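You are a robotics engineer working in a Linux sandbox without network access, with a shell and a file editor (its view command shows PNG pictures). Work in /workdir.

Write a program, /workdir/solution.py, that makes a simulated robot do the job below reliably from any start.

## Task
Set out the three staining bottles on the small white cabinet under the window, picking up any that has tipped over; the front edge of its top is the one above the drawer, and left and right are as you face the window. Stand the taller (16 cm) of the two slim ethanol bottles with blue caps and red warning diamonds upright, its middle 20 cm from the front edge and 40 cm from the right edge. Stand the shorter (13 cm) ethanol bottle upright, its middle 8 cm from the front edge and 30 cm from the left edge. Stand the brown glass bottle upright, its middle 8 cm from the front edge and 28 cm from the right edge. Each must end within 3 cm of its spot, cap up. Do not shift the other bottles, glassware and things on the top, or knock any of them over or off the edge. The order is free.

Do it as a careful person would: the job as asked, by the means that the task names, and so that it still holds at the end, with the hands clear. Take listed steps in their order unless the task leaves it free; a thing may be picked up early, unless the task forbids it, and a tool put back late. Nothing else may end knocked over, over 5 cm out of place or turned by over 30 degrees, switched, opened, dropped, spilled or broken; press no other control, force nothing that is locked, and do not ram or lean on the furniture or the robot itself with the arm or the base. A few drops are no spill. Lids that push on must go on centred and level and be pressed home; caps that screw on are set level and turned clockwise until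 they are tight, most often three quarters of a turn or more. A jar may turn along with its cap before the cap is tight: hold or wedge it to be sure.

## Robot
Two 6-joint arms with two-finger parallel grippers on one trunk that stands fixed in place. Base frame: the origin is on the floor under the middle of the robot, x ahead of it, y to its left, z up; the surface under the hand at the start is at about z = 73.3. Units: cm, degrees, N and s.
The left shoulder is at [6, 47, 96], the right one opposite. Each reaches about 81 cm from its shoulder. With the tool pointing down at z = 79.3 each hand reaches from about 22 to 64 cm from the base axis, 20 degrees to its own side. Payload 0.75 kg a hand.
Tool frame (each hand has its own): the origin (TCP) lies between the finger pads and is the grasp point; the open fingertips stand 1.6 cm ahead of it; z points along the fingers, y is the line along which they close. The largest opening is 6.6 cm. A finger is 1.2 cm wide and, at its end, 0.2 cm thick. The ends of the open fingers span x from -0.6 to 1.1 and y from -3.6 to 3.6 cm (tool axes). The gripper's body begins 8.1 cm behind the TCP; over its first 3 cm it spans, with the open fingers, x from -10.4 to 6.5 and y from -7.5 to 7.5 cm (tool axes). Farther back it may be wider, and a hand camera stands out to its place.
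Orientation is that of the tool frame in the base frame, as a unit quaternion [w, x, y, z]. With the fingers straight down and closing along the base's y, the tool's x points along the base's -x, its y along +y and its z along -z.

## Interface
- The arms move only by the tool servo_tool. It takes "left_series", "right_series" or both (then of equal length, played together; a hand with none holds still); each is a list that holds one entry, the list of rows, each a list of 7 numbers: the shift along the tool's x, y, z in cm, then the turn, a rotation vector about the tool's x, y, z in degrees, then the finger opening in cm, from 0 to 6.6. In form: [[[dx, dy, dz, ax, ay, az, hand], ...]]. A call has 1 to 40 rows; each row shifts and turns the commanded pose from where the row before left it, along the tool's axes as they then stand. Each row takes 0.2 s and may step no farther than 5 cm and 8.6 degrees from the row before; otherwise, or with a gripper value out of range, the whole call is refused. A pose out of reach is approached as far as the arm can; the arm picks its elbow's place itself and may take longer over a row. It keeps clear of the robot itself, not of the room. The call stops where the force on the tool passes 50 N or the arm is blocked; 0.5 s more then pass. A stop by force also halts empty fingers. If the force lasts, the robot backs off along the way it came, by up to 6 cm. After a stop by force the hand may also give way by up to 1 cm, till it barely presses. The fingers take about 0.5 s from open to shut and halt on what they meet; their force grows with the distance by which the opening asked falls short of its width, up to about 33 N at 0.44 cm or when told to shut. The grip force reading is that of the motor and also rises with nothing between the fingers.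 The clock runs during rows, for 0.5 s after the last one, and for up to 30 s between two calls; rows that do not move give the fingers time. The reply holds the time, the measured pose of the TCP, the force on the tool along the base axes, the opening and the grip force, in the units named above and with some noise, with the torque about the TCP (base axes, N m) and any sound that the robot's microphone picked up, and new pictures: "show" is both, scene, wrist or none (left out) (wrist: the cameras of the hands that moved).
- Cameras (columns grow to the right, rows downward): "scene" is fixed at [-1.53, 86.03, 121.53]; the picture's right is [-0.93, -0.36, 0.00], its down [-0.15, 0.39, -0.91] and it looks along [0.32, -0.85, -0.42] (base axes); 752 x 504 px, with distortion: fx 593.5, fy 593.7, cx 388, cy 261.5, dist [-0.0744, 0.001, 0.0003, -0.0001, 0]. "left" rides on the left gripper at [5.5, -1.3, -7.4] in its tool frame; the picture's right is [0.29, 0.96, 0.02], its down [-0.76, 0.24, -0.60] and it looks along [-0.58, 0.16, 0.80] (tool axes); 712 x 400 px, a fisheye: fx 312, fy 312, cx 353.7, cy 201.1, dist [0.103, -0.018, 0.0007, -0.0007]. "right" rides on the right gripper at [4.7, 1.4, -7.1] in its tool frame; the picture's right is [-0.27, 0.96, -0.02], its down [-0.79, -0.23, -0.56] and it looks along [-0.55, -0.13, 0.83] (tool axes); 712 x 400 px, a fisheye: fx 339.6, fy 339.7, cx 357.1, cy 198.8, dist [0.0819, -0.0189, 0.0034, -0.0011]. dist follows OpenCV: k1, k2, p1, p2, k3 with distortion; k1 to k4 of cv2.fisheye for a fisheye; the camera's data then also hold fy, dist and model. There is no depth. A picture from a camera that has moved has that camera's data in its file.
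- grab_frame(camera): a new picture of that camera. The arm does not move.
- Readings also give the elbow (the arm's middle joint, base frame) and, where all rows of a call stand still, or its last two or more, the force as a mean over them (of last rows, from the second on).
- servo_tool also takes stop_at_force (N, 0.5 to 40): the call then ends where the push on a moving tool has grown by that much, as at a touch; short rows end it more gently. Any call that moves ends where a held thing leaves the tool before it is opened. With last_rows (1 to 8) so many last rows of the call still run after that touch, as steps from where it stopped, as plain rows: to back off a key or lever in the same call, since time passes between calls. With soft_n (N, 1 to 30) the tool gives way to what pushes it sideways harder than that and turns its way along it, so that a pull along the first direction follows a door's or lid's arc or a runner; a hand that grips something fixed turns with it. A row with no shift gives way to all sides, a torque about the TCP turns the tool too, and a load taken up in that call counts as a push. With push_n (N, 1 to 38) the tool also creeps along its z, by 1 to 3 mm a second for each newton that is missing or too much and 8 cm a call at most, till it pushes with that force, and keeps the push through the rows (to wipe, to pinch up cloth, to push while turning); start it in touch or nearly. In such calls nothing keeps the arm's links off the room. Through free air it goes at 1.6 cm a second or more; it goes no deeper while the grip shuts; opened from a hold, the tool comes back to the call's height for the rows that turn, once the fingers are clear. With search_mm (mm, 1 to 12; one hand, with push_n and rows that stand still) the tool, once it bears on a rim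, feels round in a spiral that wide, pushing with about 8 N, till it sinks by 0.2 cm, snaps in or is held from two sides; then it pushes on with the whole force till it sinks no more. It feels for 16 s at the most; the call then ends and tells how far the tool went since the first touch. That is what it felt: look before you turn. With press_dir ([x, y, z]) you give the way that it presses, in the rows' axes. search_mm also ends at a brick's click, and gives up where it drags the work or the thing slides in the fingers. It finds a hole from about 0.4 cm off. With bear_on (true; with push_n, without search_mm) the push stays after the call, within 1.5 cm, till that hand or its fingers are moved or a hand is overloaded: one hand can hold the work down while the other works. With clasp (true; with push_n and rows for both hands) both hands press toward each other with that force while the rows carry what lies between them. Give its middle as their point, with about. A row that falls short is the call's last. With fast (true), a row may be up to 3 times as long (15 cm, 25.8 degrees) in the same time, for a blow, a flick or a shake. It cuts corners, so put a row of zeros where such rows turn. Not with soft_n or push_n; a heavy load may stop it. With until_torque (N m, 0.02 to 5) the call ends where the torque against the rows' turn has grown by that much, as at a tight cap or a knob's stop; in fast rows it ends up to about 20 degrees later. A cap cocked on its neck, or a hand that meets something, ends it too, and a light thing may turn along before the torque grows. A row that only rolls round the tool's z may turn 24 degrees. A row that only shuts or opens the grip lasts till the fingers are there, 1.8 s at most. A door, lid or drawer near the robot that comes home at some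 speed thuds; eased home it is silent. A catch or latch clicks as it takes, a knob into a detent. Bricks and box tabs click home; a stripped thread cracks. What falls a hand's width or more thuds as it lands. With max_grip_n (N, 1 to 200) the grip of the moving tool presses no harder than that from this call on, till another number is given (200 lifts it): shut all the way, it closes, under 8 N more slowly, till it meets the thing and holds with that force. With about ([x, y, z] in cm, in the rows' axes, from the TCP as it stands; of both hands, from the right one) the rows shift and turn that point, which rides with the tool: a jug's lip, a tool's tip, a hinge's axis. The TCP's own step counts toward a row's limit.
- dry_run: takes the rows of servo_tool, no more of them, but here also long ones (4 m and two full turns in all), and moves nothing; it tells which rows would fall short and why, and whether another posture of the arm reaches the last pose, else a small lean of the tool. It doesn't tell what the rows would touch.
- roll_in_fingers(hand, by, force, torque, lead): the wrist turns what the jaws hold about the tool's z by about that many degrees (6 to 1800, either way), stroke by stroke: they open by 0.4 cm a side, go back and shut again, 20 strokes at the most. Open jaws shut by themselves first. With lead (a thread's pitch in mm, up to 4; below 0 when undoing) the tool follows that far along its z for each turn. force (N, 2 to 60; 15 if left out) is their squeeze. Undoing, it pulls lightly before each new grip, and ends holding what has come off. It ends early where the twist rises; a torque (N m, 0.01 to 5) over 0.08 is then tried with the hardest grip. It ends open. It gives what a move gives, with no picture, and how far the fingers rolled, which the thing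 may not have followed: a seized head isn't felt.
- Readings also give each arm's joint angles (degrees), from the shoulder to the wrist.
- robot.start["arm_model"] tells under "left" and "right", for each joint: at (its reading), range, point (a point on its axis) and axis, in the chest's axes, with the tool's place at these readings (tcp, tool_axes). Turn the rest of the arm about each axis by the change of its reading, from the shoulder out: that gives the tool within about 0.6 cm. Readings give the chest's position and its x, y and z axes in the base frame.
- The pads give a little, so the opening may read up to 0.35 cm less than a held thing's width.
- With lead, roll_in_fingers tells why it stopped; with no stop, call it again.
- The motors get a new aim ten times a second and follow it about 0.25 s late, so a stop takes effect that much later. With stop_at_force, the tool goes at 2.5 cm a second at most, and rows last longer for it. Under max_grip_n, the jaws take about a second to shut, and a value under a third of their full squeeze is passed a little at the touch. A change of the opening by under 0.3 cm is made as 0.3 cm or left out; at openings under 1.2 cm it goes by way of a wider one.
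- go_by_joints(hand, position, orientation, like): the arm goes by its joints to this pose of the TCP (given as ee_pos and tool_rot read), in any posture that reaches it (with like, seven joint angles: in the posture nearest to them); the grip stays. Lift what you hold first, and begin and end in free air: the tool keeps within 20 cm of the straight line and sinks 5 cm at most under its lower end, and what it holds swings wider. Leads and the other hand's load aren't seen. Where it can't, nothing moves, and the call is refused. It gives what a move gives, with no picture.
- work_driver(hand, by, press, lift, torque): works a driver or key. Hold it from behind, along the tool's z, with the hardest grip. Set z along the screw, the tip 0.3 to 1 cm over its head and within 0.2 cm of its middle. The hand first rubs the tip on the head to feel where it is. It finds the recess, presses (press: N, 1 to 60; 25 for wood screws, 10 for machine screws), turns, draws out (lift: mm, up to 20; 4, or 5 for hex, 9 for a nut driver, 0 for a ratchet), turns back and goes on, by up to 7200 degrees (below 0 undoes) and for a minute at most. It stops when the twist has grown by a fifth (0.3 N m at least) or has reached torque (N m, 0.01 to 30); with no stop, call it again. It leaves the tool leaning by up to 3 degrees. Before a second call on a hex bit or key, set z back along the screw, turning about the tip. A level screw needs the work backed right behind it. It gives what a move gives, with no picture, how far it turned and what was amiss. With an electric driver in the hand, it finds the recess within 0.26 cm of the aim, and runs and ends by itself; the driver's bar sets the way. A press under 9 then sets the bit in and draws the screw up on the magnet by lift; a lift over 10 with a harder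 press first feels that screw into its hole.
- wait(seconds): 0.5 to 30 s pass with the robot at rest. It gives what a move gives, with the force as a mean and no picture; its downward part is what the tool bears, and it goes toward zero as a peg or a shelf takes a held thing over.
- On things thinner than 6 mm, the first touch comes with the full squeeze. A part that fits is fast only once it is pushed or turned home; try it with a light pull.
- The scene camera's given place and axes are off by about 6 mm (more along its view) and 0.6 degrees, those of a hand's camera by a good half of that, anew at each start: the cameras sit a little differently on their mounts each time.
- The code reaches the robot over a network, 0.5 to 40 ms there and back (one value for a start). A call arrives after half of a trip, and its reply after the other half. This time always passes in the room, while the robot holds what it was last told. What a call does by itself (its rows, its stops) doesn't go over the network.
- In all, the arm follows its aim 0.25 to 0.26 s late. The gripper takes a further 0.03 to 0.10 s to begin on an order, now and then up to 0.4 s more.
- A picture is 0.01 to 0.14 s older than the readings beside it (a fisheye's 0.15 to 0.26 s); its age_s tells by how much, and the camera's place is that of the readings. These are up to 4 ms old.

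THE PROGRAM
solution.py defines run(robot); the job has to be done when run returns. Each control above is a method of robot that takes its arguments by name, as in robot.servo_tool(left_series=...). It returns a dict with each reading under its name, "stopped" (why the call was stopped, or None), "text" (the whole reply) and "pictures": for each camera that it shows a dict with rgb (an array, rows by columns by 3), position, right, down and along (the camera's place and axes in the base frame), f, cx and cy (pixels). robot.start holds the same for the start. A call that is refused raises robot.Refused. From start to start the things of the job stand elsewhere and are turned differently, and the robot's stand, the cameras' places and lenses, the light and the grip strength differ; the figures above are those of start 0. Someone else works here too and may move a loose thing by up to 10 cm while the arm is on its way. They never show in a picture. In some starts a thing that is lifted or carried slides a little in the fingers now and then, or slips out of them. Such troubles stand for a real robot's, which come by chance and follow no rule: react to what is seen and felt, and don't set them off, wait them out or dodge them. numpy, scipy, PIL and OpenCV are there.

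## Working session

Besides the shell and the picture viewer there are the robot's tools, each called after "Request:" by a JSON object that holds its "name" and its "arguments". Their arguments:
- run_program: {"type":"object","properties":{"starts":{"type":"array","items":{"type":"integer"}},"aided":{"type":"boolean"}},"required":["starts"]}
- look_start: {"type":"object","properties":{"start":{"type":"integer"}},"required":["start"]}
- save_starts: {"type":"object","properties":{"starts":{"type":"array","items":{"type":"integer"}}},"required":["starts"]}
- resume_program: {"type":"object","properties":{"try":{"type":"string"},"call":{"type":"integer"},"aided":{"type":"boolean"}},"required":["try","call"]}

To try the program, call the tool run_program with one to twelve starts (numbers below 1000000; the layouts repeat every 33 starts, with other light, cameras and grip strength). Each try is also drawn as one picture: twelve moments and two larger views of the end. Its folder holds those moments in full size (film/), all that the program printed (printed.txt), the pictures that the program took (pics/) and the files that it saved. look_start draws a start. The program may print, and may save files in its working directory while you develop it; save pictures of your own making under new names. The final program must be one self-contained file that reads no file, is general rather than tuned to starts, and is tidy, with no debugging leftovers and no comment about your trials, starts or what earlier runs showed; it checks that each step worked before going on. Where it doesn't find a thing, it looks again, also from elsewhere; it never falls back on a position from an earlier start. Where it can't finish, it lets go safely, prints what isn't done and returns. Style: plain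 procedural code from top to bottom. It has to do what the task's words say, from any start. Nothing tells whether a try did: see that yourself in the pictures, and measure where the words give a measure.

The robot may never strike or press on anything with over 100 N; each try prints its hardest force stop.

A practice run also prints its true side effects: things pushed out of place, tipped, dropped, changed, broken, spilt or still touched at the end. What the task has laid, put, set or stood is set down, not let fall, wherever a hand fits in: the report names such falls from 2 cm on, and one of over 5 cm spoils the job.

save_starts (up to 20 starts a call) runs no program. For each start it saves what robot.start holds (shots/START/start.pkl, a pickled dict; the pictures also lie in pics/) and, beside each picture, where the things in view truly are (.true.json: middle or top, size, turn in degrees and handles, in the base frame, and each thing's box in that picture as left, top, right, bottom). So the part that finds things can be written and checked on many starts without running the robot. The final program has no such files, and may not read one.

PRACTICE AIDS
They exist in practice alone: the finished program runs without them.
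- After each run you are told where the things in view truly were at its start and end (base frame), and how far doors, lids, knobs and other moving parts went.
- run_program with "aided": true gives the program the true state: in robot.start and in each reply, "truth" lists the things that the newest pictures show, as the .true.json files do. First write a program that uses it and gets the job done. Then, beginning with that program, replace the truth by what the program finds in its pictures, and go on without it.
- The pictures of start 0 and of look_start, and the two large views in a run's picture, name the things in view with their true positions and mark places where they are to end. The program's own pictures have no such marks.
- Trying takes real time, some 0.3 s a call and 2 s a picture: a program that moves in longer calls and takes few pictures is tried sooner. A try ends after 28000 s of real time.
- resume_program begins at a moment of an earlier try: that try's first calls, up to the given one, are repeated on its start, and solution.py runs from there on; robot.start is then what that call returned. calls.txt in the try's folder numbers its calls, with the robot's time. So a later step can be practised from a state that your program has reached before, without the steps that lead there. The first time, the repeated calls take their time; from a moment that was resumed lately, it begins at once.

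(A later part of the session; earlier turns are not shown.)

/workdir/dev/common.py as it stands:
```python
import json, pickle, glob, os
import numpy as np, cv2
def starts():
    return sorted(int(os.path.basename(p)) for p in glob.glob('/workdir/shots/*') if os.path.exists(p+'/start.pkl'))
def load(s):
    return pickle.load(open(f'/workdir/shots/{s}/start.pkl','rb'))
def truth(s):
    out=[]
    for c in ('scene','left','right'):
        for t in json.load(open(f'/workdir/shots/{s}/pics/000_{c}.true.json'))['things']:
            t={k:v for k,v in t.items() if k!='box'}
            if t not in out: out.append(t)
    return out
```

View /workdir/runs/004_start0/film.png

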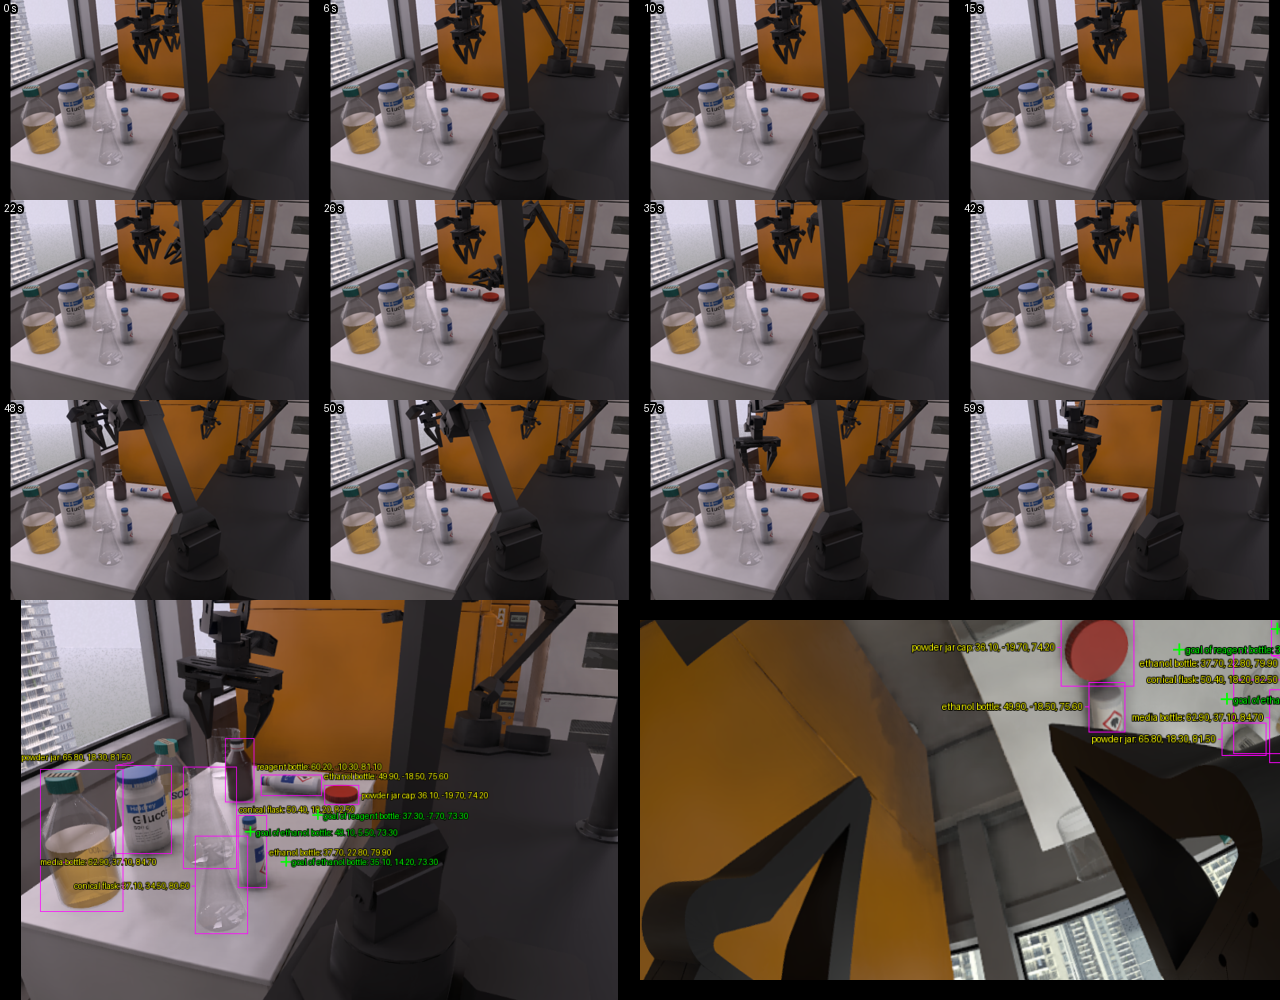

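```bash
cd /workdir/dev
cat > cam.py <<'EOF'
import numpy as np, cv2
from scipy.spatial.transform import Rotation as Rot
def axes(c): 
    M=np.array([c['right'],c['down'],c['along']],float).T
    U,_,V=np.linalg.svd(M); return U@V
def project(c,P,R=None,t=None):
    R=axes(c) if R is None else R; t=np.array(c['position']) if t is None else t
    q=(np.asarray(P,float)-t)@R
    k=c['dist']
    if c['model']=='fisheye':
        r=np.hypot(q[...,0],q[...,1])+1e-9; a=np.arctan2(r,q[...,2]); a2=np.minimum(a,1.5)**2
        s=a*(1+a2*(k[0]+a2*(k[1]+a2*(k[2]+a2*k[3]))))/r
        x,y=q[...,0]*s,q[...,1]*s
    else:
        x,y=q[...,0]/q[...,2],q[...,1]/q[...,2]; r2=x*x+y*y
        s=1+r2*(k[0]+r2*(k[1]+r2*k[4]))
        x,y=x*s+2*k[2]*x*y+k[3]*(r2+2*x*x),y*s+k[2]*(r2+2*y*y)+2*k[3]*x*y
    return np.stack([x*c['f']+c['cx'],y*c['fy']+c['cy']],-1)
def outline(top,n=60,size=(50,80)):
    x,y,z,yaw=top; a=np.radians(yaw); R=np.array([[np.cos(a),-np.sin(a)],[np.sin(a),np.cos(a)]])
    C=np.array([[-1,-1],[1,-1],[1,1],[-1,1],[-1,-1]])*np.array(size)/2
    P=np.vstack([np.linspace(C[i],C[i+1],n,endpoint=False) for i in range(4)])@R.T+[x,y]
    return np.c_[P,np.full(len(P),z)]
def dots(im,uv,col=(0,255,0),r=1):
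    for u,v in uv:
        if abs(u)<3000 and abs(v)<3000: cv2.circle(im,(int(round(u)),int(round(v))),r,col,-1)
def montage(ims,n,path,scale=1):
    h=max(i.shape[0] for i in ims); w=max(i.shape[1] for i in ims)
    ims=[cv2.copyMakeBorder(i,0,h-i.shape[0],0,w-i.shape[1],0) for i in ims]
    while len(ims)%n: ims.append(ims[0]*0)
    M=np.vstack([np.hstack(ims[i:i+n]) for i in range(0,len(ims),n)])
    if scale!=1: M=cv2.resize(M,None,fx=scale,fy=scale,interpolation=cv2.INTER_AREA)
    cv2.imwrite(path,M)
EOF
python3 -c "
from common import *; from cam import *
L=pickle.load(open('../runs/004_start0/log.pkl','rb'))
ims=[]
for i,c in [(0,'scene'),(1,'right'),(5,'right'),(7,'right'),(11,'right'),(15,'right'),(18,'right'),(19,'right'),(23,'left')]:
    p=L[i]['pictures'][c]; im=p['rgb'][:,:,::-1].copy()
    dots(im,project(p,outline((53,6,73.3,5.7))))
    dots(im,project(p,[[60.2,-10.3,88.8],[37.7,22.8,86.4],[36.1,-19.7,75.1]]),(0,255,255),3)
    cv2.putText(im,str(i),(5,25),0,0.9,(0,255,0),2); ims.append(im[-400:,:712])
montage(ims,3,'../view/a.jpg',0.9)
"
```

```text
(no output)
```

View /workdir/view/a.jpg

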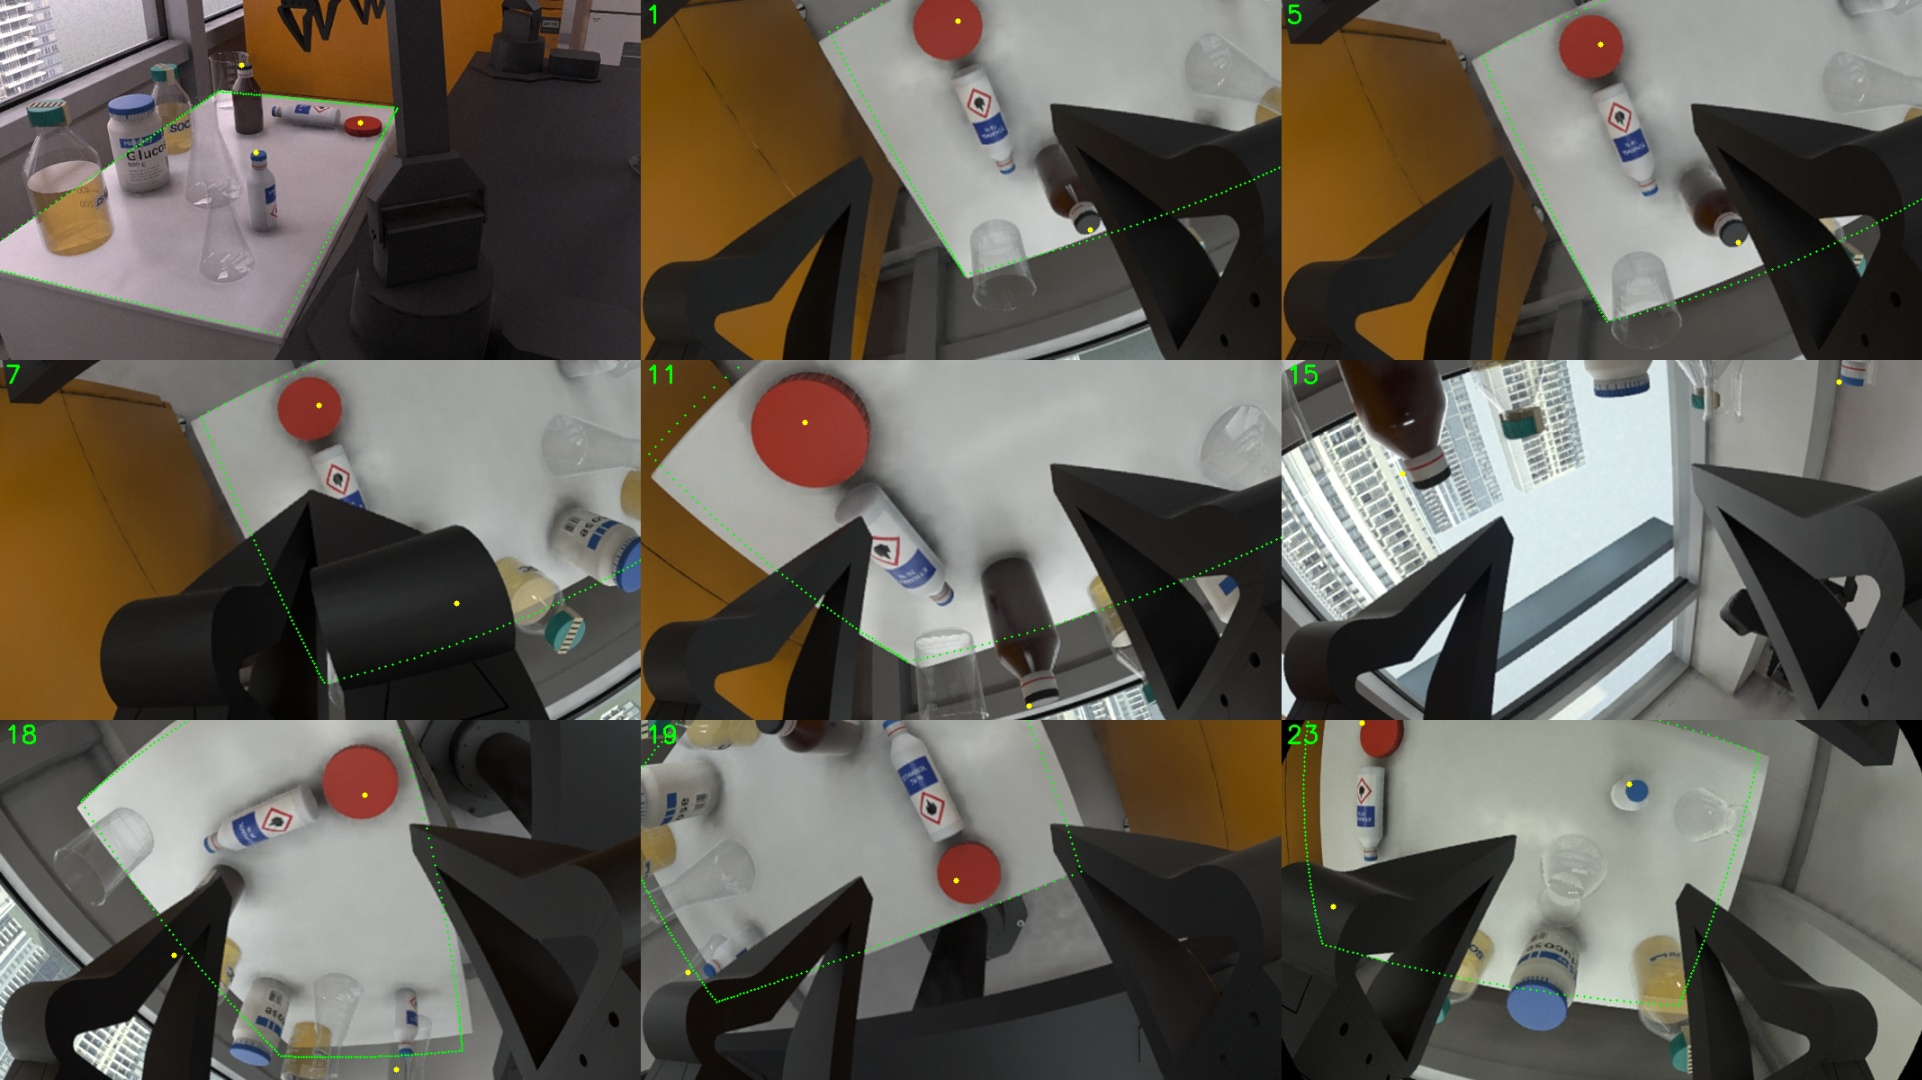

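```bash
cd /workdir; cat > dev/kin.py <<'EOF'
import pickle, time
import numpy as np
from scipy.spatial.transform import Rotation as Rot
DOWN=np.array([[-1.,0,0],[0,1,0],[0,0,-1]])
LEVEL=np.array([[0.,0,1],[0,1,0],[-1,0,0]])
SH={'left':np.array([6.,47,96]),'right':np.array([6.,-47,96])}
L1,L2,L3,BEND=np.hypot(30,6),30.,20.,np.degrees(np.arctan2(6,30))
def turn(ax,a): return Rot.from_euler(ax,a,degrees=True).as_matrix()
def pose(r,h):
    q=r[h+'_tool_rot']; return np.array(r[h+'_ee_pos']),Rot.from_quat([*q[1:],q[0]]).as_matrix()
def joints(r,h):
    q=np.delete(r[h+'_joint angles'],2)
    return q*[-1,1,1,-1,1,-1] if h=='left' else q
def ori(yaw=0,pitch=0,spin=0):
    return turn('z',yaw)@turn('y',-pitch)@DOWN@turn('z',spin)
def fk(h,q):
    F=turn('ZY',[q[0],q[1]+q[2]-90]); R=F@turn('XYX',q[3:])@LEVEL
    return SH[h]+turn('ZY',[q[0],q[1]+BEND])[:,2]*L1+F[:,0]*L2+R[:,2]*L3,R
def ik(h,p,R,near):
    w=p-R[:,2]*L3-SH[h]; d=np.linalg.norm(w)
    if not 15<d<L1+L2-0.5: return None
    q0=np.degrees(np.arctan2(w[1],w[0]))
    q1=np.degrees(np.arccos(w[2]/d)-np.arccos((L1**2+d*d-L2**2)/(2*L1*d)))-BEND
    q2=180-np.degrees(np.arccos((L1**2+L2**2-d*d)/(2*L1*L2)))+BEND
    a=Rot.from_matrix(turn('ZY',[q0,q1+q2-90]).T@R@LEVEL.T).as_euler('XYX',degrees=True)
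    c=[near[3:]+(x-near[3:]+180)%360-180 for x in (a,a*[1,-1,1]+[180,0,180])]
    return np.r_[q0,q1,q2,min(c,key=lambda x:abs(x-near[3:]).sum())]
def rows(p0,R0,p1,R1,w,step=3,ang=7):
    rv=Rot.from_matrix(R0.T@R1).as_rotvec(degrees=True)
    n=int(max(1,np.ceil(np.linalg.norm(p1-p0)/step),np.ceil(np.linalg.norm(rv)/ang)))
    out=[];R=R0
    for i in range(n):
        out.append([*map(float,R.T@(p1-p0)/n),*map(float,rv/n),w]); R=R@Rot.from_rotvec(rv/n,degrees=True).as_matrix()
    return out
EOF
cd dev; python3 -c "
from kin import *
np.set_printoptions(precision=2,suppress=True,linewidth=200)
L=pickle.load(open('../runs/004_start0/log.pkl','rb'))
for i in (0,9,14,19,26,30):
  for h in ('left','right'):
    r=L[i]; p,R=pose(r,h); q=joints(r,h); p2,R2=fk(h,q)
    print(h,p-p2,R.T@(p-p2),Rot.from_matrix(R@R2.T).as_rotvec(degrees=True),ik(h,p,R,q)-q)
"
cd ..; cat dev/kin.py > solution.py; cat >> solution.py <<'EOF'
def run(robot):
    np.set_printoptions(precision=2,suppress=True,linewidth=200)
    log=[robot.start]
    cmd={h:pose(robot.start,h) for h in ('left','right')}
    def go(h,p,R,w=6.6,show='wrist',step=3,still=0):
        p=np.array(p,float)
        qc=ik(h,p,R,joints(log[-1],h))
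        if qc is None or qc[4]>122 or abs(qc[5])>170 or abs(qc[3])>170: print('skip',p,qc); return
        rr=rows(*cmd[h],p,R,w,step)+[[0,0,0,0,0,0,w]]*still
        kw={h+'_series':[rr]}
        if show: kw['show']=show
        r=robot.servo_tool(**kw); cmd[h]=(p,R)
        q,Q=pose(r,h); qc=ik(h,p,R,joints(r,h))
        print(h[0],r['clock'],p,'err',q-p,'dq',joints(r,h)-joints(log[-1],h),'qerr',joints(r,h)-qc,r[h+'_wrist_force'],r['stopped'] or '')
        r['cmd']=(h,p,R); log.append(r)
        return r
    for h,s in (('right',1),('left',-1)):
        if h=='right': go('left',[30,35,108],ori(),show=None)
        for (x,y,z),(a,b,c) in [([36,-20,108],(0,0,0)),([33,-20,108],(0,-12,0)),([28,-8,108],(0,-5,0)),([28,-20,98],(0,0,0)),([40,-20,100],(0,0,0)),([48,-20,100],(0,0,0)),([34,-6,96],(0,0,0)),([34,-6,96],(45,0,0)),([36,-15,104],(45,0,0)),([45,-20,104],(90,0,0)),([45,-10,104],(135,0,0)),([50,-20,104],(179,0,0)),([55,-10,104],(37,25,180)),([58,-10,102],(37,45,180)),([45,-5,100],(45,45,180)),([48,2,100],(50,30,180)),([45,-10,104],(135,0,0)),([40,-10,104],(45,0,0)),([40,-10,104],(-45,0,0)),([44,-8,102],(-90,0,0)),([36,-20,108],(0,0,0))]:
            go(h,[x,y*s,z],ori(a*s,b,c),still=2)
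        if h=='right':
            go(h,[38,-6,92],ori(),show=None)
            for z in (91,90,89,88,87,86,85,86,87,88,89,90,91,92): go(h,[38,-6,z],ori(),show=None)
            for x in (39,40,41,42,43,44,43,42,41,40,39,38): go(h,[x,-6,92],ori(),show=None)
            go(h,[38,-6,100],ori(),show=None)
            go(h,[28,-28,108],ori(),show=None)
    pickle.dump(log,open('log.pkl','wb'))
EOF
```

```text
left [-0.01  0.03  0.08] [ 0.01  0.03 -0.08] [-0.08 -0.06 -0.02] [ 0.02 -0.14  0.06  0.   -0.02  0.03]
right [-0.05 -0.05  0.05] [ 0.05 -0.05 -0.05] [ 0.02 -0.1   0.02] [ 0.04 -0.21  0.2  -0.07 -0.06  0.03]
left [-0.01  0.03  0.08] [ 0.01  0.03 -0.08] [-0.14 -0.09 -0.01] [ 0.02 -0.2   0.15 -0.01 -0.12  0.03]
right [-0.04 -0.01  0.06] [ 0.03 -0.01 -0.07] [ 0.11 -0.04 -0.07] [ 0.02 -0.17  0.07  0.04 -0.    0.07]
left [-0.04  0.06  0.03] [ 0.04  0.06 -0.02] [-0.06 -0.03 -0.01] [ 0.02 -0.2   0.25 -0.01 -0.12  0.03]
right [-0.03 -0.04  0.09] [-0.09 -0.02 -0.04] [ 0.14 -0.05 -0.  ] [ 0.01 -0.13  0.1   0.01  0.11  0.06]
left [-0.04  0.06  0.03] [ 0.04  0.06 -0.02] [-0.06 -0.03 -0.01] [ 0.02 -0.2   0.25 -0.01 -0.12  0.03]
right [-0.05 -0.04  0.05] [-0.03  0.05 -0.07] [-0.   -0.03 -0.  ] [-0.01 -0.15  0.1  -0.02  0.02 -0.  ]
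left [-0.08  0.01 -0.05] [0.08 0.01 0.04] [ 0.01 -0.02  0.02] [-0.08 -0.09  0.2   0.04 -0.11 -0.13]
right [-0.02  0.02  0.01] [ 0.02  0.02 -0.02] [ 0.01  0.01 -0.05] [ 0.09 -0.02 -0.02 -0.02  0.05  0.14]Traceback (most recent call last):
  File "<string>", line 7, in <module>
    r=L[i]; p,R=pose(r,h); q=joints(r,h); p2,R2=fk(h,q)
      ~^^^
IndexError: list index out of range
```

Request:
{"name": "run_program", "arguments": {"starts": [1,2,16], "aided": true}}

```text
start 1: the program ran to its end; ended at 97 s after 58 calls; force stops 0; side effects: none; picture: runs/005_start1/film.png
truly, at the start (base frame, cm): ethanol bottle middle [48.2, -21.7, 74.8], turned -84.0 degrees; window cabinet top top [53.7, 3.1, 72.8], turned -90.0 degrees; ethanol bottle middle [36.8, 23.0, 79.0], turned 101.0 degrees; reagent bottle middle [58.5, -14.3, 80.8], turned 125.0 degrees; glass beaker middle [58.9, -25.4, 79.1], turned -136.0 degrees; powder jar cap middle [34.1, -21.5, 73.6], turned -89.0 degrees; conical flask middle [49.6, 14.4, 81.9], turned -146.0 degrees; conical flask middle [40.7, 33.1, 80.0], turned -90.0 degrees; media bottle middle [69.9, 0.7, 81.7], turned -26.0 degrees; powder jar middle [67.7, 14.1, 80.1], turned -105.0 degrees
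truly, at the end (base frame, cm): ethanol bottle middle [48.2, -21.7, 74.8], turned -84.0 degrees; window cabinet top top [53.7, 3.1, 72.8], turned -90.0 degrees; ethanol bottle middle [36.8, 23.0, 79.0], turned 101.0 degrees; reagent bottle middle [58.5, -14.3, 80.8], turned 125.0 degrees; conical flask middle [49.6, 14.4, 81.9], turned -146.0 degrees; conical flask middle [40.7, 33.1, 80.0], turned -90.0 degrees; powder jar cap middle [34.1, -21.5, 73.6], turned -89.0 degrees; powder jar middle [67.7, 14.1, 80.1], turned -105.0 degrees; media bottle middle [66.7, 33.1, 84.1], turned -70.0 degrees; glass beaker middle [58.9, -25.4, 79.1], turned -136.0 degrees
truly, parts that move: window cabinet drawer slides from 0 (shut) to 380 (open) mm: 0 at the start, 0 to 0 on the way, 0 at the end
.2  -0.61  0.18] [9.0, 8.6, 4.4] 
l 64.3 [ 36.  20. 108.] err [-0.2   0.25  0.36] dq [-15.5  24.2 -28.    0.1   3.1 -15.5] qerr [ 0.39 -0.84  0.52 -0.7  -0.27  0.39] [-12.2, 12.5, -11.0] 
l 65.7 [ 33.  20. 108.] err [-0.24  0.26  0.43] dq [ 0.7  1.5 -1.4 -7.4  8.8 -0.4] qerr [ 0.01 -1.06  0.63  0.01 -0.25  0.4 ] [-14.2, 10.9, -10.0] 
l 67.7 [ 28.   8. 108.] err [-0.23  0.46  0.31] dq [-17.6   9.8 -14.6   3.5  -1.5 -17.7] qerr [ 0.17 -1.51  1.78 -0.2  -0.83 -0.05] [-10.1, 18.6, -12.9] 
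l 69.8 [28. 20. 98.] err [-0.22 -0.09 -0.58] dq [  7.4 -18.7  46.5   4.4 -29.1   8.4] qerr [-0.27  0.75  0.25 -0.2  -0.3  -0.47] [9.7, -13.7, 2.8] 
l 71.8 [ 40.  20. 100.] err [-0.05  0.    0.11] dq [ 12.7  14.2 -24.2  -0.1   8.9  12.8] qerr [ 0.05 -0.3   0.3  -0.3  -0.39 -0.05] [-14.5, 10.6, -5.9] 
l 73.4 [ 48.  20. 100.] err [-0.11  0.02  0.41] dq [  5.8  14.2 -22.6  -0.1   8.6   5.7] qerr [ 0.14 -0.37 -0.01 -0.4   0.18 -0.06] [-20.7, 12.4, -8.1] 
l 75.7 [34.  6. 96.] err [-0.28  0.26  0.56] dq [-23.1  -0.7   8.5   0.3  -7.5 -23.1] qerr [-0.03 -0.79  0.38 -0.1   0.51 -0.23] [-11.7, 17.8, -4.2] 
l 78.1 [34.  6. 96.] err [-0.06  0.02  0.58] dq [ 0.   0.2 -0.3  0.1 -0.6 45.1] qerr [-0.03 -0.59  0.08 -0.   -0.09 -0.13] [-1.8, 2.3, 2.6] 
l 80.0 [ 36.  15. 104.] err [ 0.23 -0.27 -1.03] dq [  8.9 -11.4   5.6  -0.1   7.3   9. ] qerr [ 0.05  1.45 -0.05 -0.1  -0.5   0.05] [11.4, -14.5, 1.3] 
l 82.4 [ 45.  20. 104.] err [-0.25  0.12  0.31] dq [ 12.2   5.9 -11.7  -0.2   4.6  57.2] qerr [ 0.1  -0.76  0.63 -0.3  -0.17  0.1 ] [-19.6, 11.9, -10.2] 
skip [ 45.  10. 104.] None
l 86.0 [ 50.  20. 104.] err [-0.28  0.1   0.4 ] dq [  3.2  12.2 -20.4  -0.3   8.2  92. ] qerr [ 0.13 -0.9   0.98 -0.6  -0.38 -0.07] [-25.2, 15.1, -12.3] 
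skip [ 55.  10. 104.] [-37.07  39.56  37.3    0.03  78.14 179.93]
skip [ 58.  10. 102.] [-34.99  29.14  66.86  -2.26  39.03 183.18]
skip [ 45.   5. 100.] [-47.82  16.99  90.06   4.24  28.05 174.27]
skip [ 48.  -2. 100.] [-49.29  42.59  41.11  -0.39  66.3  180.77]
skip [ 45.  10. 104.] None
l 90.9 [ 40.  10. 104.] err [ 0.09  0.12 -1.22] dq [ -15.8   -2.7    7.8    0.4   -3.1 -149.4] qerr [ 0.22  1.07  0.65 -0.2  -0.02  0.42] [-0.6, 1.3, -7.8] 
l 94.5 [ 40.  10. 104.] err [ 0.04 -0.04 -0.83] dq [ -0.1   0.   -0.8  -0.1   0.3 -90. ] qerr [ 0.12  1.07 -0.15 -0.3   0.28  0.42] [-0.2, 0.6, -2.7] 
skip [ 44.   8. 102.] None
l 96.8 [ 36.  20. 108.] err [ 0.35 -0.36 -0.6 ] dq [  5.4 -22.1  26.2  -0.1  -4.5  50.1] qerr [ 0.09  1.56 -0.88 -0.4   0.13  0.09] [14.0, -12.9, 5.6]

start 2: the program ran to its end; ended at 93 s after 58 calls; force stops 0; side effects: none; picture: runs/005_start2/film.png
truly, at the start (base frame, cm): ethanol bottle middle [54.2, -21.5, 74.6], turned 89.0 degrees; window cabinet top top [56.2, 7.7, 72.2], turned -84.0 degrees; ethanol bottle middle [41.3, 25.1, 79.2], turned -96.0 degrees; reagent bottle middle [61.6, -4.4, 79.8], turned -170.0 degrees; conical flask middle [40.3, 36.3, 79.5], turned -84.0 degrees; conical flask middle [55.2, 24.3, 81.4], turned -37.0 degrees; powder jar cap middle [38.9, -17.1, 73.1], turned -27.0 degrees; media bottle middle [66.1, 38.9, 83.5], turned -64.0 degrees; powder jar middle [69.0, 20.1, 80.4], turned -99.0 degrees; media bottle middle [72.2, 5.5, 81.2], turned -70.0 degrees; glass beaker middle [70.1, -21.0, 78.6], turned -84.0 degrees
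truly, at the end (base frame, cm): ethanol bottle middle [54.2, -21.5, 74.6], turned 89.0 degrees; window cabinet top top [56.2, 7.7, 72.2], turned -84.0 degrees; ethanol bottle middle [41.3, 25.1, 79.2], turned -96.0 degrees; reagent bottle middle [61.6, -4.4, 79.8], turned -170.0 degrees; conical flask middle [40.3, 36.3, 79.5], turned -84.0 degrees; conical flask middle [55.2, 24.3, 81.4], turned -37.0 degrees; powder jar cap middle [38.9, -17.1, 73.1], turned -27.0 degrees; powder jar middle [69.0, 20.1, 80.4], turned -99.0 degrees; media bottle middle [66.1, 38.9, 83.5], turned -64.0 degrees
truly, parts that move: window cabinet drawer slides from 0 (shut) to 380 (open) mm: 0 at the start, 0 to 0 on the way, 0 at the end
 -0.68  0.1  -0.01 -0.52] [9.5, 9.1, 6.0] 
l 61.4 [ 36.  20. 108.] err [-0.24  0.16  0.13] dq [-15.4  24.9 -28.6   0.3   3.5 -15.3] qerr [-0.11 -0.64  0.72  0.2  -0.27  0.09] [-12.2, 12.6, -11.0] 
l 62.7 [ 33.  20. 108.] err [-0.26  0.11  0.22] dq [ 1.   1.7 -1.8 -8.1  8.9 -0.6] qerr [-0.19 -0.66  0.43  0.21 -0.15 -0.1 ] [-13.4, 11.9, -11.5] 
l 64.6 [ 28.   8. 108.] err [-0.05  0.24 -0.04] dq [-17.5  10.3 -15.1   3.7  -1.4 -16.8] qerr [ 0.07 -0.61  1.08  0.2  -0.63  0.35] [-10.4, 18.6, -11.0] 
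l 66.7 [28. 20. 98.] err [-0.15 -0.11 -0.26] dq [  7.4 -19.6  46.6   4.3 -28.6   8.1] qerr [-0.37  0.75 -0.35  0.1   0.4  -0.37] [9.1, -12.7, 3.9] 
l 68.6 [ 40.  20. 100.] err [-0.4   0.04  0.41] dq [ 12.4  13.6 -23.2   0.    8.6  12.5] qerr [-0.35 -0.9   0.7   0.1   0.01 -0.25] [-15.4, 9.8, -7.1] 
l 70.1 [ 48.  20. 100.] err [-0.17  0.25  0.29] dq [  6.2  14.5 -22.3  -0.2   8.    6.2] qerr [ 0.14 -0.67  0.69 -0.1  -0.02  0.24] [-20.0, 13.5, -8.5] 
l 72.4 [34.  6. 96.] err [-0.2   0.41  0.44] dq [-23.   -0.9   8.7   0.2  -8.1 -23.1] qerr [ 0.07 -1.29  1.28  0.1  -0.29  0.07] [-2.4, 4.1, 2.6] 
l 74.7 [34.  6. 96.] err [0.   0.12 0.16] dq [-0.1  1.2 -1.2  0.2  0.4 44.6] qerr [-0.03 -0.09  0.08  0.3   0.11 -0.33] [-2.5, 4.5, 0.5] 
l 76.7 [ 36.  15. 104.] err [ 0.35 -0.25 -0.92] dq [  8.8 -11.8   5.2  -0.1   7.3   9.1] qerr [-0.05  1.55 -0.45  0.2  -0.3  -0.05] [12.7, -15.4, 4.3] 
l 79.0 [ 45.  20. 104.] err [-0.05  0.1   0.09] dq [ 12.2   6.3 -11.6  -0.1   4.4  57.2] qerr [-0.   -0.26  0.33  0.1  -0.17 -0.  ] [-1.0, -0.9, 2.6] 
skip [ 45.  10. 104.] None
l 82.5 [ 50.  20. 104.] err [-0.14 -0.08  0.09] dq [  3.   12.3 -20.6  -0.1   8.3  92. ] qerr [-0.17 -0.3   0.48 -0.   -0.28 -0.17] [-24.9, 14.8, -12.8] 
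skip [ 55.  10. 104.] [-37.07  39.56  37.3    0.03  78.14 179.93]
skip [ 58.  10. 102.] [-34.99  29.14  66.86  -2.26  39.03 183.18]
skip [ 45.   5. 100.] [-47.82  16.99  90.06   4.24  28.05 174.27]
skip [ 48.  -2. 100.] [-49.29  42.59  41.11  -0.39  66.3  180.77]
skip [ 45.  10. 104.] None
l 87.4 [ 40.  10. 104.] err [ 0.25  0.05 -1.08] dq [ -15.5   -2.7    7.     0.1   -2.5 -149.3] qerr [ 0.22  1.67 -0.65  0.1   0.68  0.42] [-2.3, 3.4, -7.7] 
l 90.9 [ 40.  10. 104.] err [ 0.16 -0.06 -1.24] dq [ -0.2   0.    0.3   0.   -0.3 -89.9] qerr [ 0.02  1.67 -0.35  0.1   0.38  0.52] [19.1, -18.3, 6.9] 
skip [ 44.   8. 102.] None
l 93.2 [ 36.  20. 108.] err [ 0.13 -0.25 -0.56] dq [  5.2 -23.   26.8   0.   -4.4  49.7] qerr [-0.21  1.26 -0.48  0.1   0.33 -0.21] [14.4, -14.7, 7.7]

start 16: the program ran to its end; ended at 94 s after 58 calls; force stops 0; side effects: none; picture: runs/005_start16/film.png
truly, at the start (base frame, cm): ethanol bottle middle [51.5, -23.4, 75.5], turned -88.0 degrees; window cabinet top top [56.6, 0.3, 73.3], turned -89.0 degrees; ethanol bottle middle [41.7, 20.0, 79.9], turned 6.0 degrees; reagent bottle middle [61.3, -15.2, 81.0], turned 128.0 degrees; powder jar cap middle [37.5, -24.4, 74.2], turned -115.0 degrees; conical flask middle [56.0, 21.3, 82.4], turned -63.0 degrees; conical flask middle [46.0, 35.2, 80.5], turned -56.0 degrees; glass beaker middle [70.3, -31.5, 79.6], turned -118.0 degrees; media bottle middle [69.1, 30.5, 84.6], turned -69.0 degrees; tip box middle [36.4, 0.3, 56.7], turned -89.0 degrees; window cabinet drawer middle [41.8, 0.1, 57.6], slid to 5.15 (shut 0.0, open 38.0)
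truly, at the end (base frame, cm): ethanol bottle middle [51.5, -23.4, 75.5], turned -88.0 degrees; window cabinet top top [56.6, 0.3, 73.3], turned -89.0 degrees; ethanol bottle middle [41.7, 20.0, 79.9], turned 6.0 degrees; reagent bottle middle [61.3, -15.2, 81.0], turned 128.0 degrees; conical flask middle [56.0, 21.3, 82.4], turned -63.0 degrees; conical flask middle [46.0, 35.2, 80.5], turned -56.0 degrees; powder jar cap middle [37.5, -24.4, 74.2], turned -115.0 degrees; media bottle middle [69.1, 30.5, 84.6], turned -69.0 degrees
truly, parts that move: window cabinet drawer slides from 0 (shut) to 380 (open) mm: 51.5 at the start, 51.5 to 51.5 on the way, 51.5 at the end
.78 -0.1  -0.21  0.38] [10.8, 10.3, 5.7] 
l 61.9 [ 36.  20. 108.] err [-0.05  0.34  0.25] dq [-15.3  24.4 -28.5   0.1   3.5 -15.3] qerr [ 0.59 -0.74  0.62 -0.5  -0.27  0.79] [-12.0, 11.4, -10.0] 
l 63.2 [ 33.  20. 108.] err [-0.09  0.13  0.34] dq [ 0.5  1.9 -2.  -7.5  9.  -0.9] qerr [ 0.01 -0.56  0.13  0.11 -0.05  0.3 ] [-13.8, 10.9, -9.4] 
l 65.2 [ 28.   8. 108.] err [-0.04  0.12  0.31] dq [-17.8  10.6 -16.    3.7  -0.7 -17.5] qerr [-0.03 -0.21 -0.12  0.1   0.17  0.05] [-11.0, 18.6, -12.1] 
l 67.3 [28. 20. 98.] err [-0.15 -0.31 -0.4 ] dq [  7.4 -19.7  47.7   4.2 -29.5   8.5] qerr [-0.47  1.05 -0.45 -0.1   0.3  -0.27] [9.2, -13.0, 2.5] 
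l 69.2 [ 40.  20. 100.] err [-0.12 -0.05  0.23] dq [ 12.7  13.8 -23.6   0.    8.5  12.7] qerr [-0.15 -0.4   0.2  -0.1  -0.19  0.05] [-14.2, 9.1, -6.5] 
l 70.7 [ 48.  20. 100.] err [-0.23 -0.2   0.22] dq [  5.6  14.3 -22.3  -0.1   8.1   5.6] qerr [-0.26 -0.37  0.19 -0.2  -0.12 -0.06] [-19.5, 12.3, -8.1] 
l 73.1 [34.  6. 96.] err [-0.05  0.18  0.24] dq [-22.6  -0.2   8.    0.2  -7.4 -22.7] qerr [ 0.07 -0.29  0.08 -0.    0.31  0.17] [2.4, -3.1, 3.0] 
l 75.4 [34.  6. 96.] err [0.04 0.03 0.35] dq [ 0.   0.  -0.2 -0.1 -0.2 44.9] qerr [ 0.07 -0.29 -0.12 -0.1   0.11  0.07] [-4.2, 4.2, 0.3] 
l 77.3 [ 36.  15. 104.] err [ 0.42 -0.38 -1.02] dq [  8.9 -11.3   5.2  -0.1   7.2   8.9] qerr [ 0.15  1.85 -0.65 -0.2  -0.4   0.15] [13.0, -13.9, 2.2] 
l 79.6 [ 45.  20. 104.] err [-0.04  0.07  0.29] dq [ 12.2   5.9 -11.6  -0.1   4.5  57.2] qerr [ 0.2  -0.36  0.13 -0.3  -0.17  0.2 ] [-18.9, 12.5, -9.7] 
skip [ 45.  10. 104.] None
l 83.2 [ 50.  20. 104.] err [-0.16 -0.05  0.23] dq [  3.   11.9 -19.8  -0.1   7.8  92. ] qerr [ 0.03 -0.8   1.08 -0.4  -0.78  0.03] [-25.3, 14.4, -12.4] 
skip [ 55.  10. 104.] [-37.07  39.56  37.3    0.03  78.14 179.93]
skip [ 58.  10. 102.] [-34.99  29.14  66.86  -2.26  39.03 183.18]
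skip [ 45.   5. 100.] [-47.82  16.99  90.06   4.24  28.05 174.27]
skip [ 48.  -2. 100.] [-49.29  42.59  41.11  -0.39  66.3  180.77]
skip [ 45.  10. 104.] None
l 88.1 [ 40.  10. 104.] err [ 0.23 -0.09 -1.36] dq [ -15.7   -2.3    7.1    0.2   -2.8 -149.7] qerr [ 0.22  1.57  0.05 -0.2  -0.12  0.22] [2.2, -1.7, -6.2] 
l 91.6 [ 40.  10. 104.] err [ 0.21 -0.1  -1.36] dq [  0.    0.   -0.1   0.    0.  -89.7] qerr [ 0.22  1.57 -0.05 -0.2  -0.12  0.52] [12.7, -13.5, 2.3] 
skip [ 44.   8. 102.] None
l 93.9 [ 36.  20. 108.] err [ 0.2  -0.24 -0.66] dq [  5.3 -22.9  26.6  -0.1  -4.2  50.3] qerr [ 0.09  1.26 -0.38 -0.3   0.03  0.39] [14.5, -13.6, 7.1]
```

```bash
cd /workdir; grep "^r" runs/005_start1/printed.txt | sed -n '15,43p' | sed 's/ dq \[[^]]*\]//' | cut -c1-150
```

```text
r 38.9 [38. -6. 92.] err [ 0.04 -0.45  0.34] qerr [-0.33 -0.66  0.59 -0.2   0.18 -0.43] [-11.5, -14.3, -1.2] 
r 39.7 [38. -6. 91.] err [ 0.28 -0.16  0.71] qerr [-0.23 -0.58 -0.23 -0.2   0.2  -0.33] [2.1, 1.3, 5.3] 
r 40.4 [38. -6. 90.] err [ 0.23 -0.1   0.67] qerr [-0.23 -0.55 -0.15 -0.2   0.19 -0.23] [2.3, 1.9, 6.6] 
r 41.2 [38. -6. 89.] err [ 0.25 -0.06  0.63] qerr [-0.23 -0.47 -0.28 -0.2   0.14 -0.23] [2.7, 1.8, 5.3] 
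r 41.9 [38. -6. 88.] err [0.27 0.   0.7 ] qerr [-0.23 -0.45 -0.52 -0.2   0.26 -0.23] [2.8, 1.9, 5.5] 
r 42.7 [38. -6. 87.] err [0.29 0.01 0.71] qerr [-0.23 -0.47 -0.57 -0.2   0.35 -0.23] [1.5, 2.6, 4.8] 
r 43.4 [38. -6. 86.] err [0.31 0.03 0.87] qerr [-0.23 -0.55 -0.75 -0.2   0.6  -0.23] [1.9, 2.2, 5.0] 
r 44.2 [38. -6. 85.] err [0.27 0.02 0.87] qerr [-0.13 -0.57 -0.64 -0.2   0.62 -0.23] [1.8, 2.6, 5.7] 
r 44.9 [38. -6. 86.] err [ 0.12 -0.18 -0.15] qerr [-0.23  0.15  0.05 -0.2  -0.2  -0.23] [-2.8, -3.3, -0.5] 
r 45.7 [38. -6. 87.] err [-0.06 -0.42 -0.91] qerr [-0.23  0.83  0.33 -0.2  -0.05 -0.23] [-4.4, -5.5, -4.9] 
r 46.4 [38. -6. 88.] err [-0.11 -0.49 -1.52] qerr [-0.13  1.45  0.48 -0.2  -0.14 -0.23] [-0.7, -1.8, -7.2] 
r 47.2 [38. -6. 89.] err [-0.15 -0.53 -1.83] qerr [-0.13  1.63  0.72 -0.2  -0.36 -0.23] [1.1, 0.1, -8.4] 
r 47.9 [38. -6. 90.] err [-0.08 -0.4  -1.87] qerr [-0.13  1.85  0.45 -0.2  -0.31 -0.23] [0.3, -0.1, -7.9] 
r 48.7 [38. -6. 91.] err [-0.08 -0.39 -1.94] qerr [-0.13  1.82  0.57 -0.2  -0.4  -0.23] [0.5, 0.1, -7.9] 
r 49.4 [38. -6. 92.] err [-0.09 -0.43 -1.81] qerr [-0.13  1.64  0.79 -0.2  -0.32 -0.23] [0.0, -0.7, -7.4] 
r 50.1 [39. -6. 92.] err [-0.23 -0.17 -0.45] qerr [ 0.13  0.15  0.7  -0.2  -0.26  0.03] [-9.1, -9.6, -5.4] 
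r 51.0 [40. -6. 92.] err [-0.18 -0.16  0.34] qerr [ 0.07 -0.92  1.01 -0.2  -0.39  0.07] [-14.7, -17.2, -3.1] 
r 51.8 [41. -6. 92.] err [-0.09 -0.05  0.4 ] qerr [ 0.09 -0.61  0.34 -0.2  -0.03 -0.01] [-15.3, -17.7, -3.3] 
r 52.5 [42. -6. 92.] err [-0.2  -0.17  0.3 ] qerr [ 0.08 -0.93  1.25 -0.2  -0.51 -0.02] [-16.6, -18.1, -4.1] 
r 53.5 [43. -6. 92.] err [-0.15  0.08  0.37] qerr [ 0.26 -0.32  0.1  -0.2   0.03  0.16] [-17.5, -19.2, -4.1] 
r 54.2 [44. -6. 92.] err [-0.12  0.01  0.4 ] qerr [ 0.13 -0.44  0.21 -0.2   0.03  0.03] [-18.6, -19.9, -4.5] 
r 55.0 [43. -6. 92.] err [ 0.23 -0.14 -1.02] qerr [-0.24  1.88 -1.3  -0.2   0.73 -0.34] [16.6, 17.9, 1.8] 
r 55.7 [42. -6. 92.] err [ 0.11 -0.18 -1.63] qerr [-0.12  2.07 -0.55 -0.2   0.29 -0.32] [19.9, 21.5, 0.8] 
r 56.5 [41. -6. 92.] err [ 0.2  -0.2  -1.48] qerr [-0.21  2.09 -0.96 -0.2   0.57 -0.41] [17.9, 20.8, 0.0] 
r 57.2 [40. -6. 92.] err [ 0.18 -0.19 -1.52] qerr [-0.23  2.18 -0.89 -0.2   0.51 -0.33] [18.2, 20.8, 1.3] 
r 58.0 [39. -6. 92.] err [ 0.1  -0.18 -1.51] qerr [-0.17  1.95 -0.5  -0.2   0.24 -0.27] [16.7, 19.1, -0.2] 
r 58.7 [38. -6. 92.] err [ 0.13 -0.19 -1.48] qerr [-0.23  1.94 -0.41 -0.2   0.18 -0.33] [16.1, 19.6, -0.6] 
r 59.9 [ 38.  -6. 100.] err [ 0.11 -0.1  -1.48] qerr [-0.13  1.33  0.51 -0.2  -0.34 -0.23] [-2.7, -2.8, -7.5] 
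r 62.2 [ 28. -28. 108.] err [ 0.21  0.31 -0.29] qerr [ 0.28  0.69 -0.08 -0.2  -0.61  0.18] [9.0, 8.6, 4.4] 
```

```bash
cd /workdir/dev
cat > carve.py <<'EOF'
from common import *; from cam import *; from kin import *
# where do the cameras sit in the tool frame, and carve the finger
X,Y,Z=np.meshgrid(np.arange(-4,4.01,.2),np.arange(2.6,9,.2),np.arange(-9,2.2,.2),indexing='ij')
P=np.stack([X,Y,Z],-1).reshape(-1,3); out=np.zeros(len(P)); n=np.zeros(len(P))
M={'left':[],'right':[]}
for s in starts():
    d=load(s)
    for h in M:
        c=d['pictures'][h]; p,R=pose(d,h)
        Rc=R.T@axes(c); t=R.T@(c['position']-p); M[h].append([*t,*Rc[:,2],*Rc[:,0],c['f']])
        g=c['rgb'].max(2)
        for sg in (1,-1):
            uv=project(c,P*[1,sg,1],Rc,t).round().astype(int)
            ok=(uv[:,0]>=0)&(uv[:,0]<712)&(uv[:,1]>=0)&(uv[:,1]<400)
            out[ok]+=g[uv[ok,1],uv[ok,0]]>85; n+=ok
np.set_printoptions(precision=2,suppress=True,linewidth=200)
for h in M: print(h,np.mean(M[h],0),'\n     ',np.std(M[h],0))
K=((out<=4)&(n>100)).reshape(X.shape)
for k in range(X.shape[2]-1,0,-4):
    m=K[:,:,k]
    if m.any(): print('z %.1f x %.1f %.1f y %.1f %.1f'%(Z[0,0,k],X[:,:,k][m].min(),X[:,:,k][m].max(),Y[:,:,k][m].min(),Y[:,:,k][m].max()))
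EOF
python3 carve.py
python3 -c "
from common import *; from cam import *
L=pickle.load(open('../runs/005_start2/log.pkl','rb'))
L=[r for r in L if r['pictures']]
ims=[]
for i in (3,4,6,7,9,11,12,20,22):
    for c,p in L[i]['pictures'].items():
        im=p['rgb'][:,:,::-1].copy(); cv2.putText(im,str(i)+' '+c+str(L[i]['cmd'][1]),(5,25),0,0.7,(0,255,0),2); ims.append(im)
montage(ims,3,'../view/a.jpg',0.9)
"
```

```text
left [  5.14  -1.52  -7.08  -0.58   0.15   0.8    0.27   0.96   0.01 313.29] 
      [ 0.29  0.34  0.19  0.04  0.04  0.03  0.05  0.01  0.05 12.56]
right [  5.09   1.27  -7.1   -0.58  -0.16   0.79  -0.27   0.96  -0.   312.87] 
      [ 0.32  0.34  0.17  0.04  0.04  0.03  0.04  0.01  0.06 13.39]
z 2.0 x -4.0 -0.6 y 4.2 8.8
z 1.2 x -4.0 0.2 y 3.8 8.4
z 0.4 x -4.0 0.6 y 3.6 7.8
z -0.4 x -4.0 1.0 y 3.4 7.4
z -1.2 x -4.0 1.4 y 3.4 8.8
z -2.0 x -4.0 1.8 y 3.2 8.8
z -2.8 x -4.0 2.0 y 3.0 8.8
z -3.6 x -4.0 2.2 y 3.0 8.8
z -4.4 x -4.0 2.6 y 2.8 7.4
z -5.2 x -4.0 3.0 y 2.8 8.2
z -6.0 x -0.4 2.4 y 3.4 5.4
```

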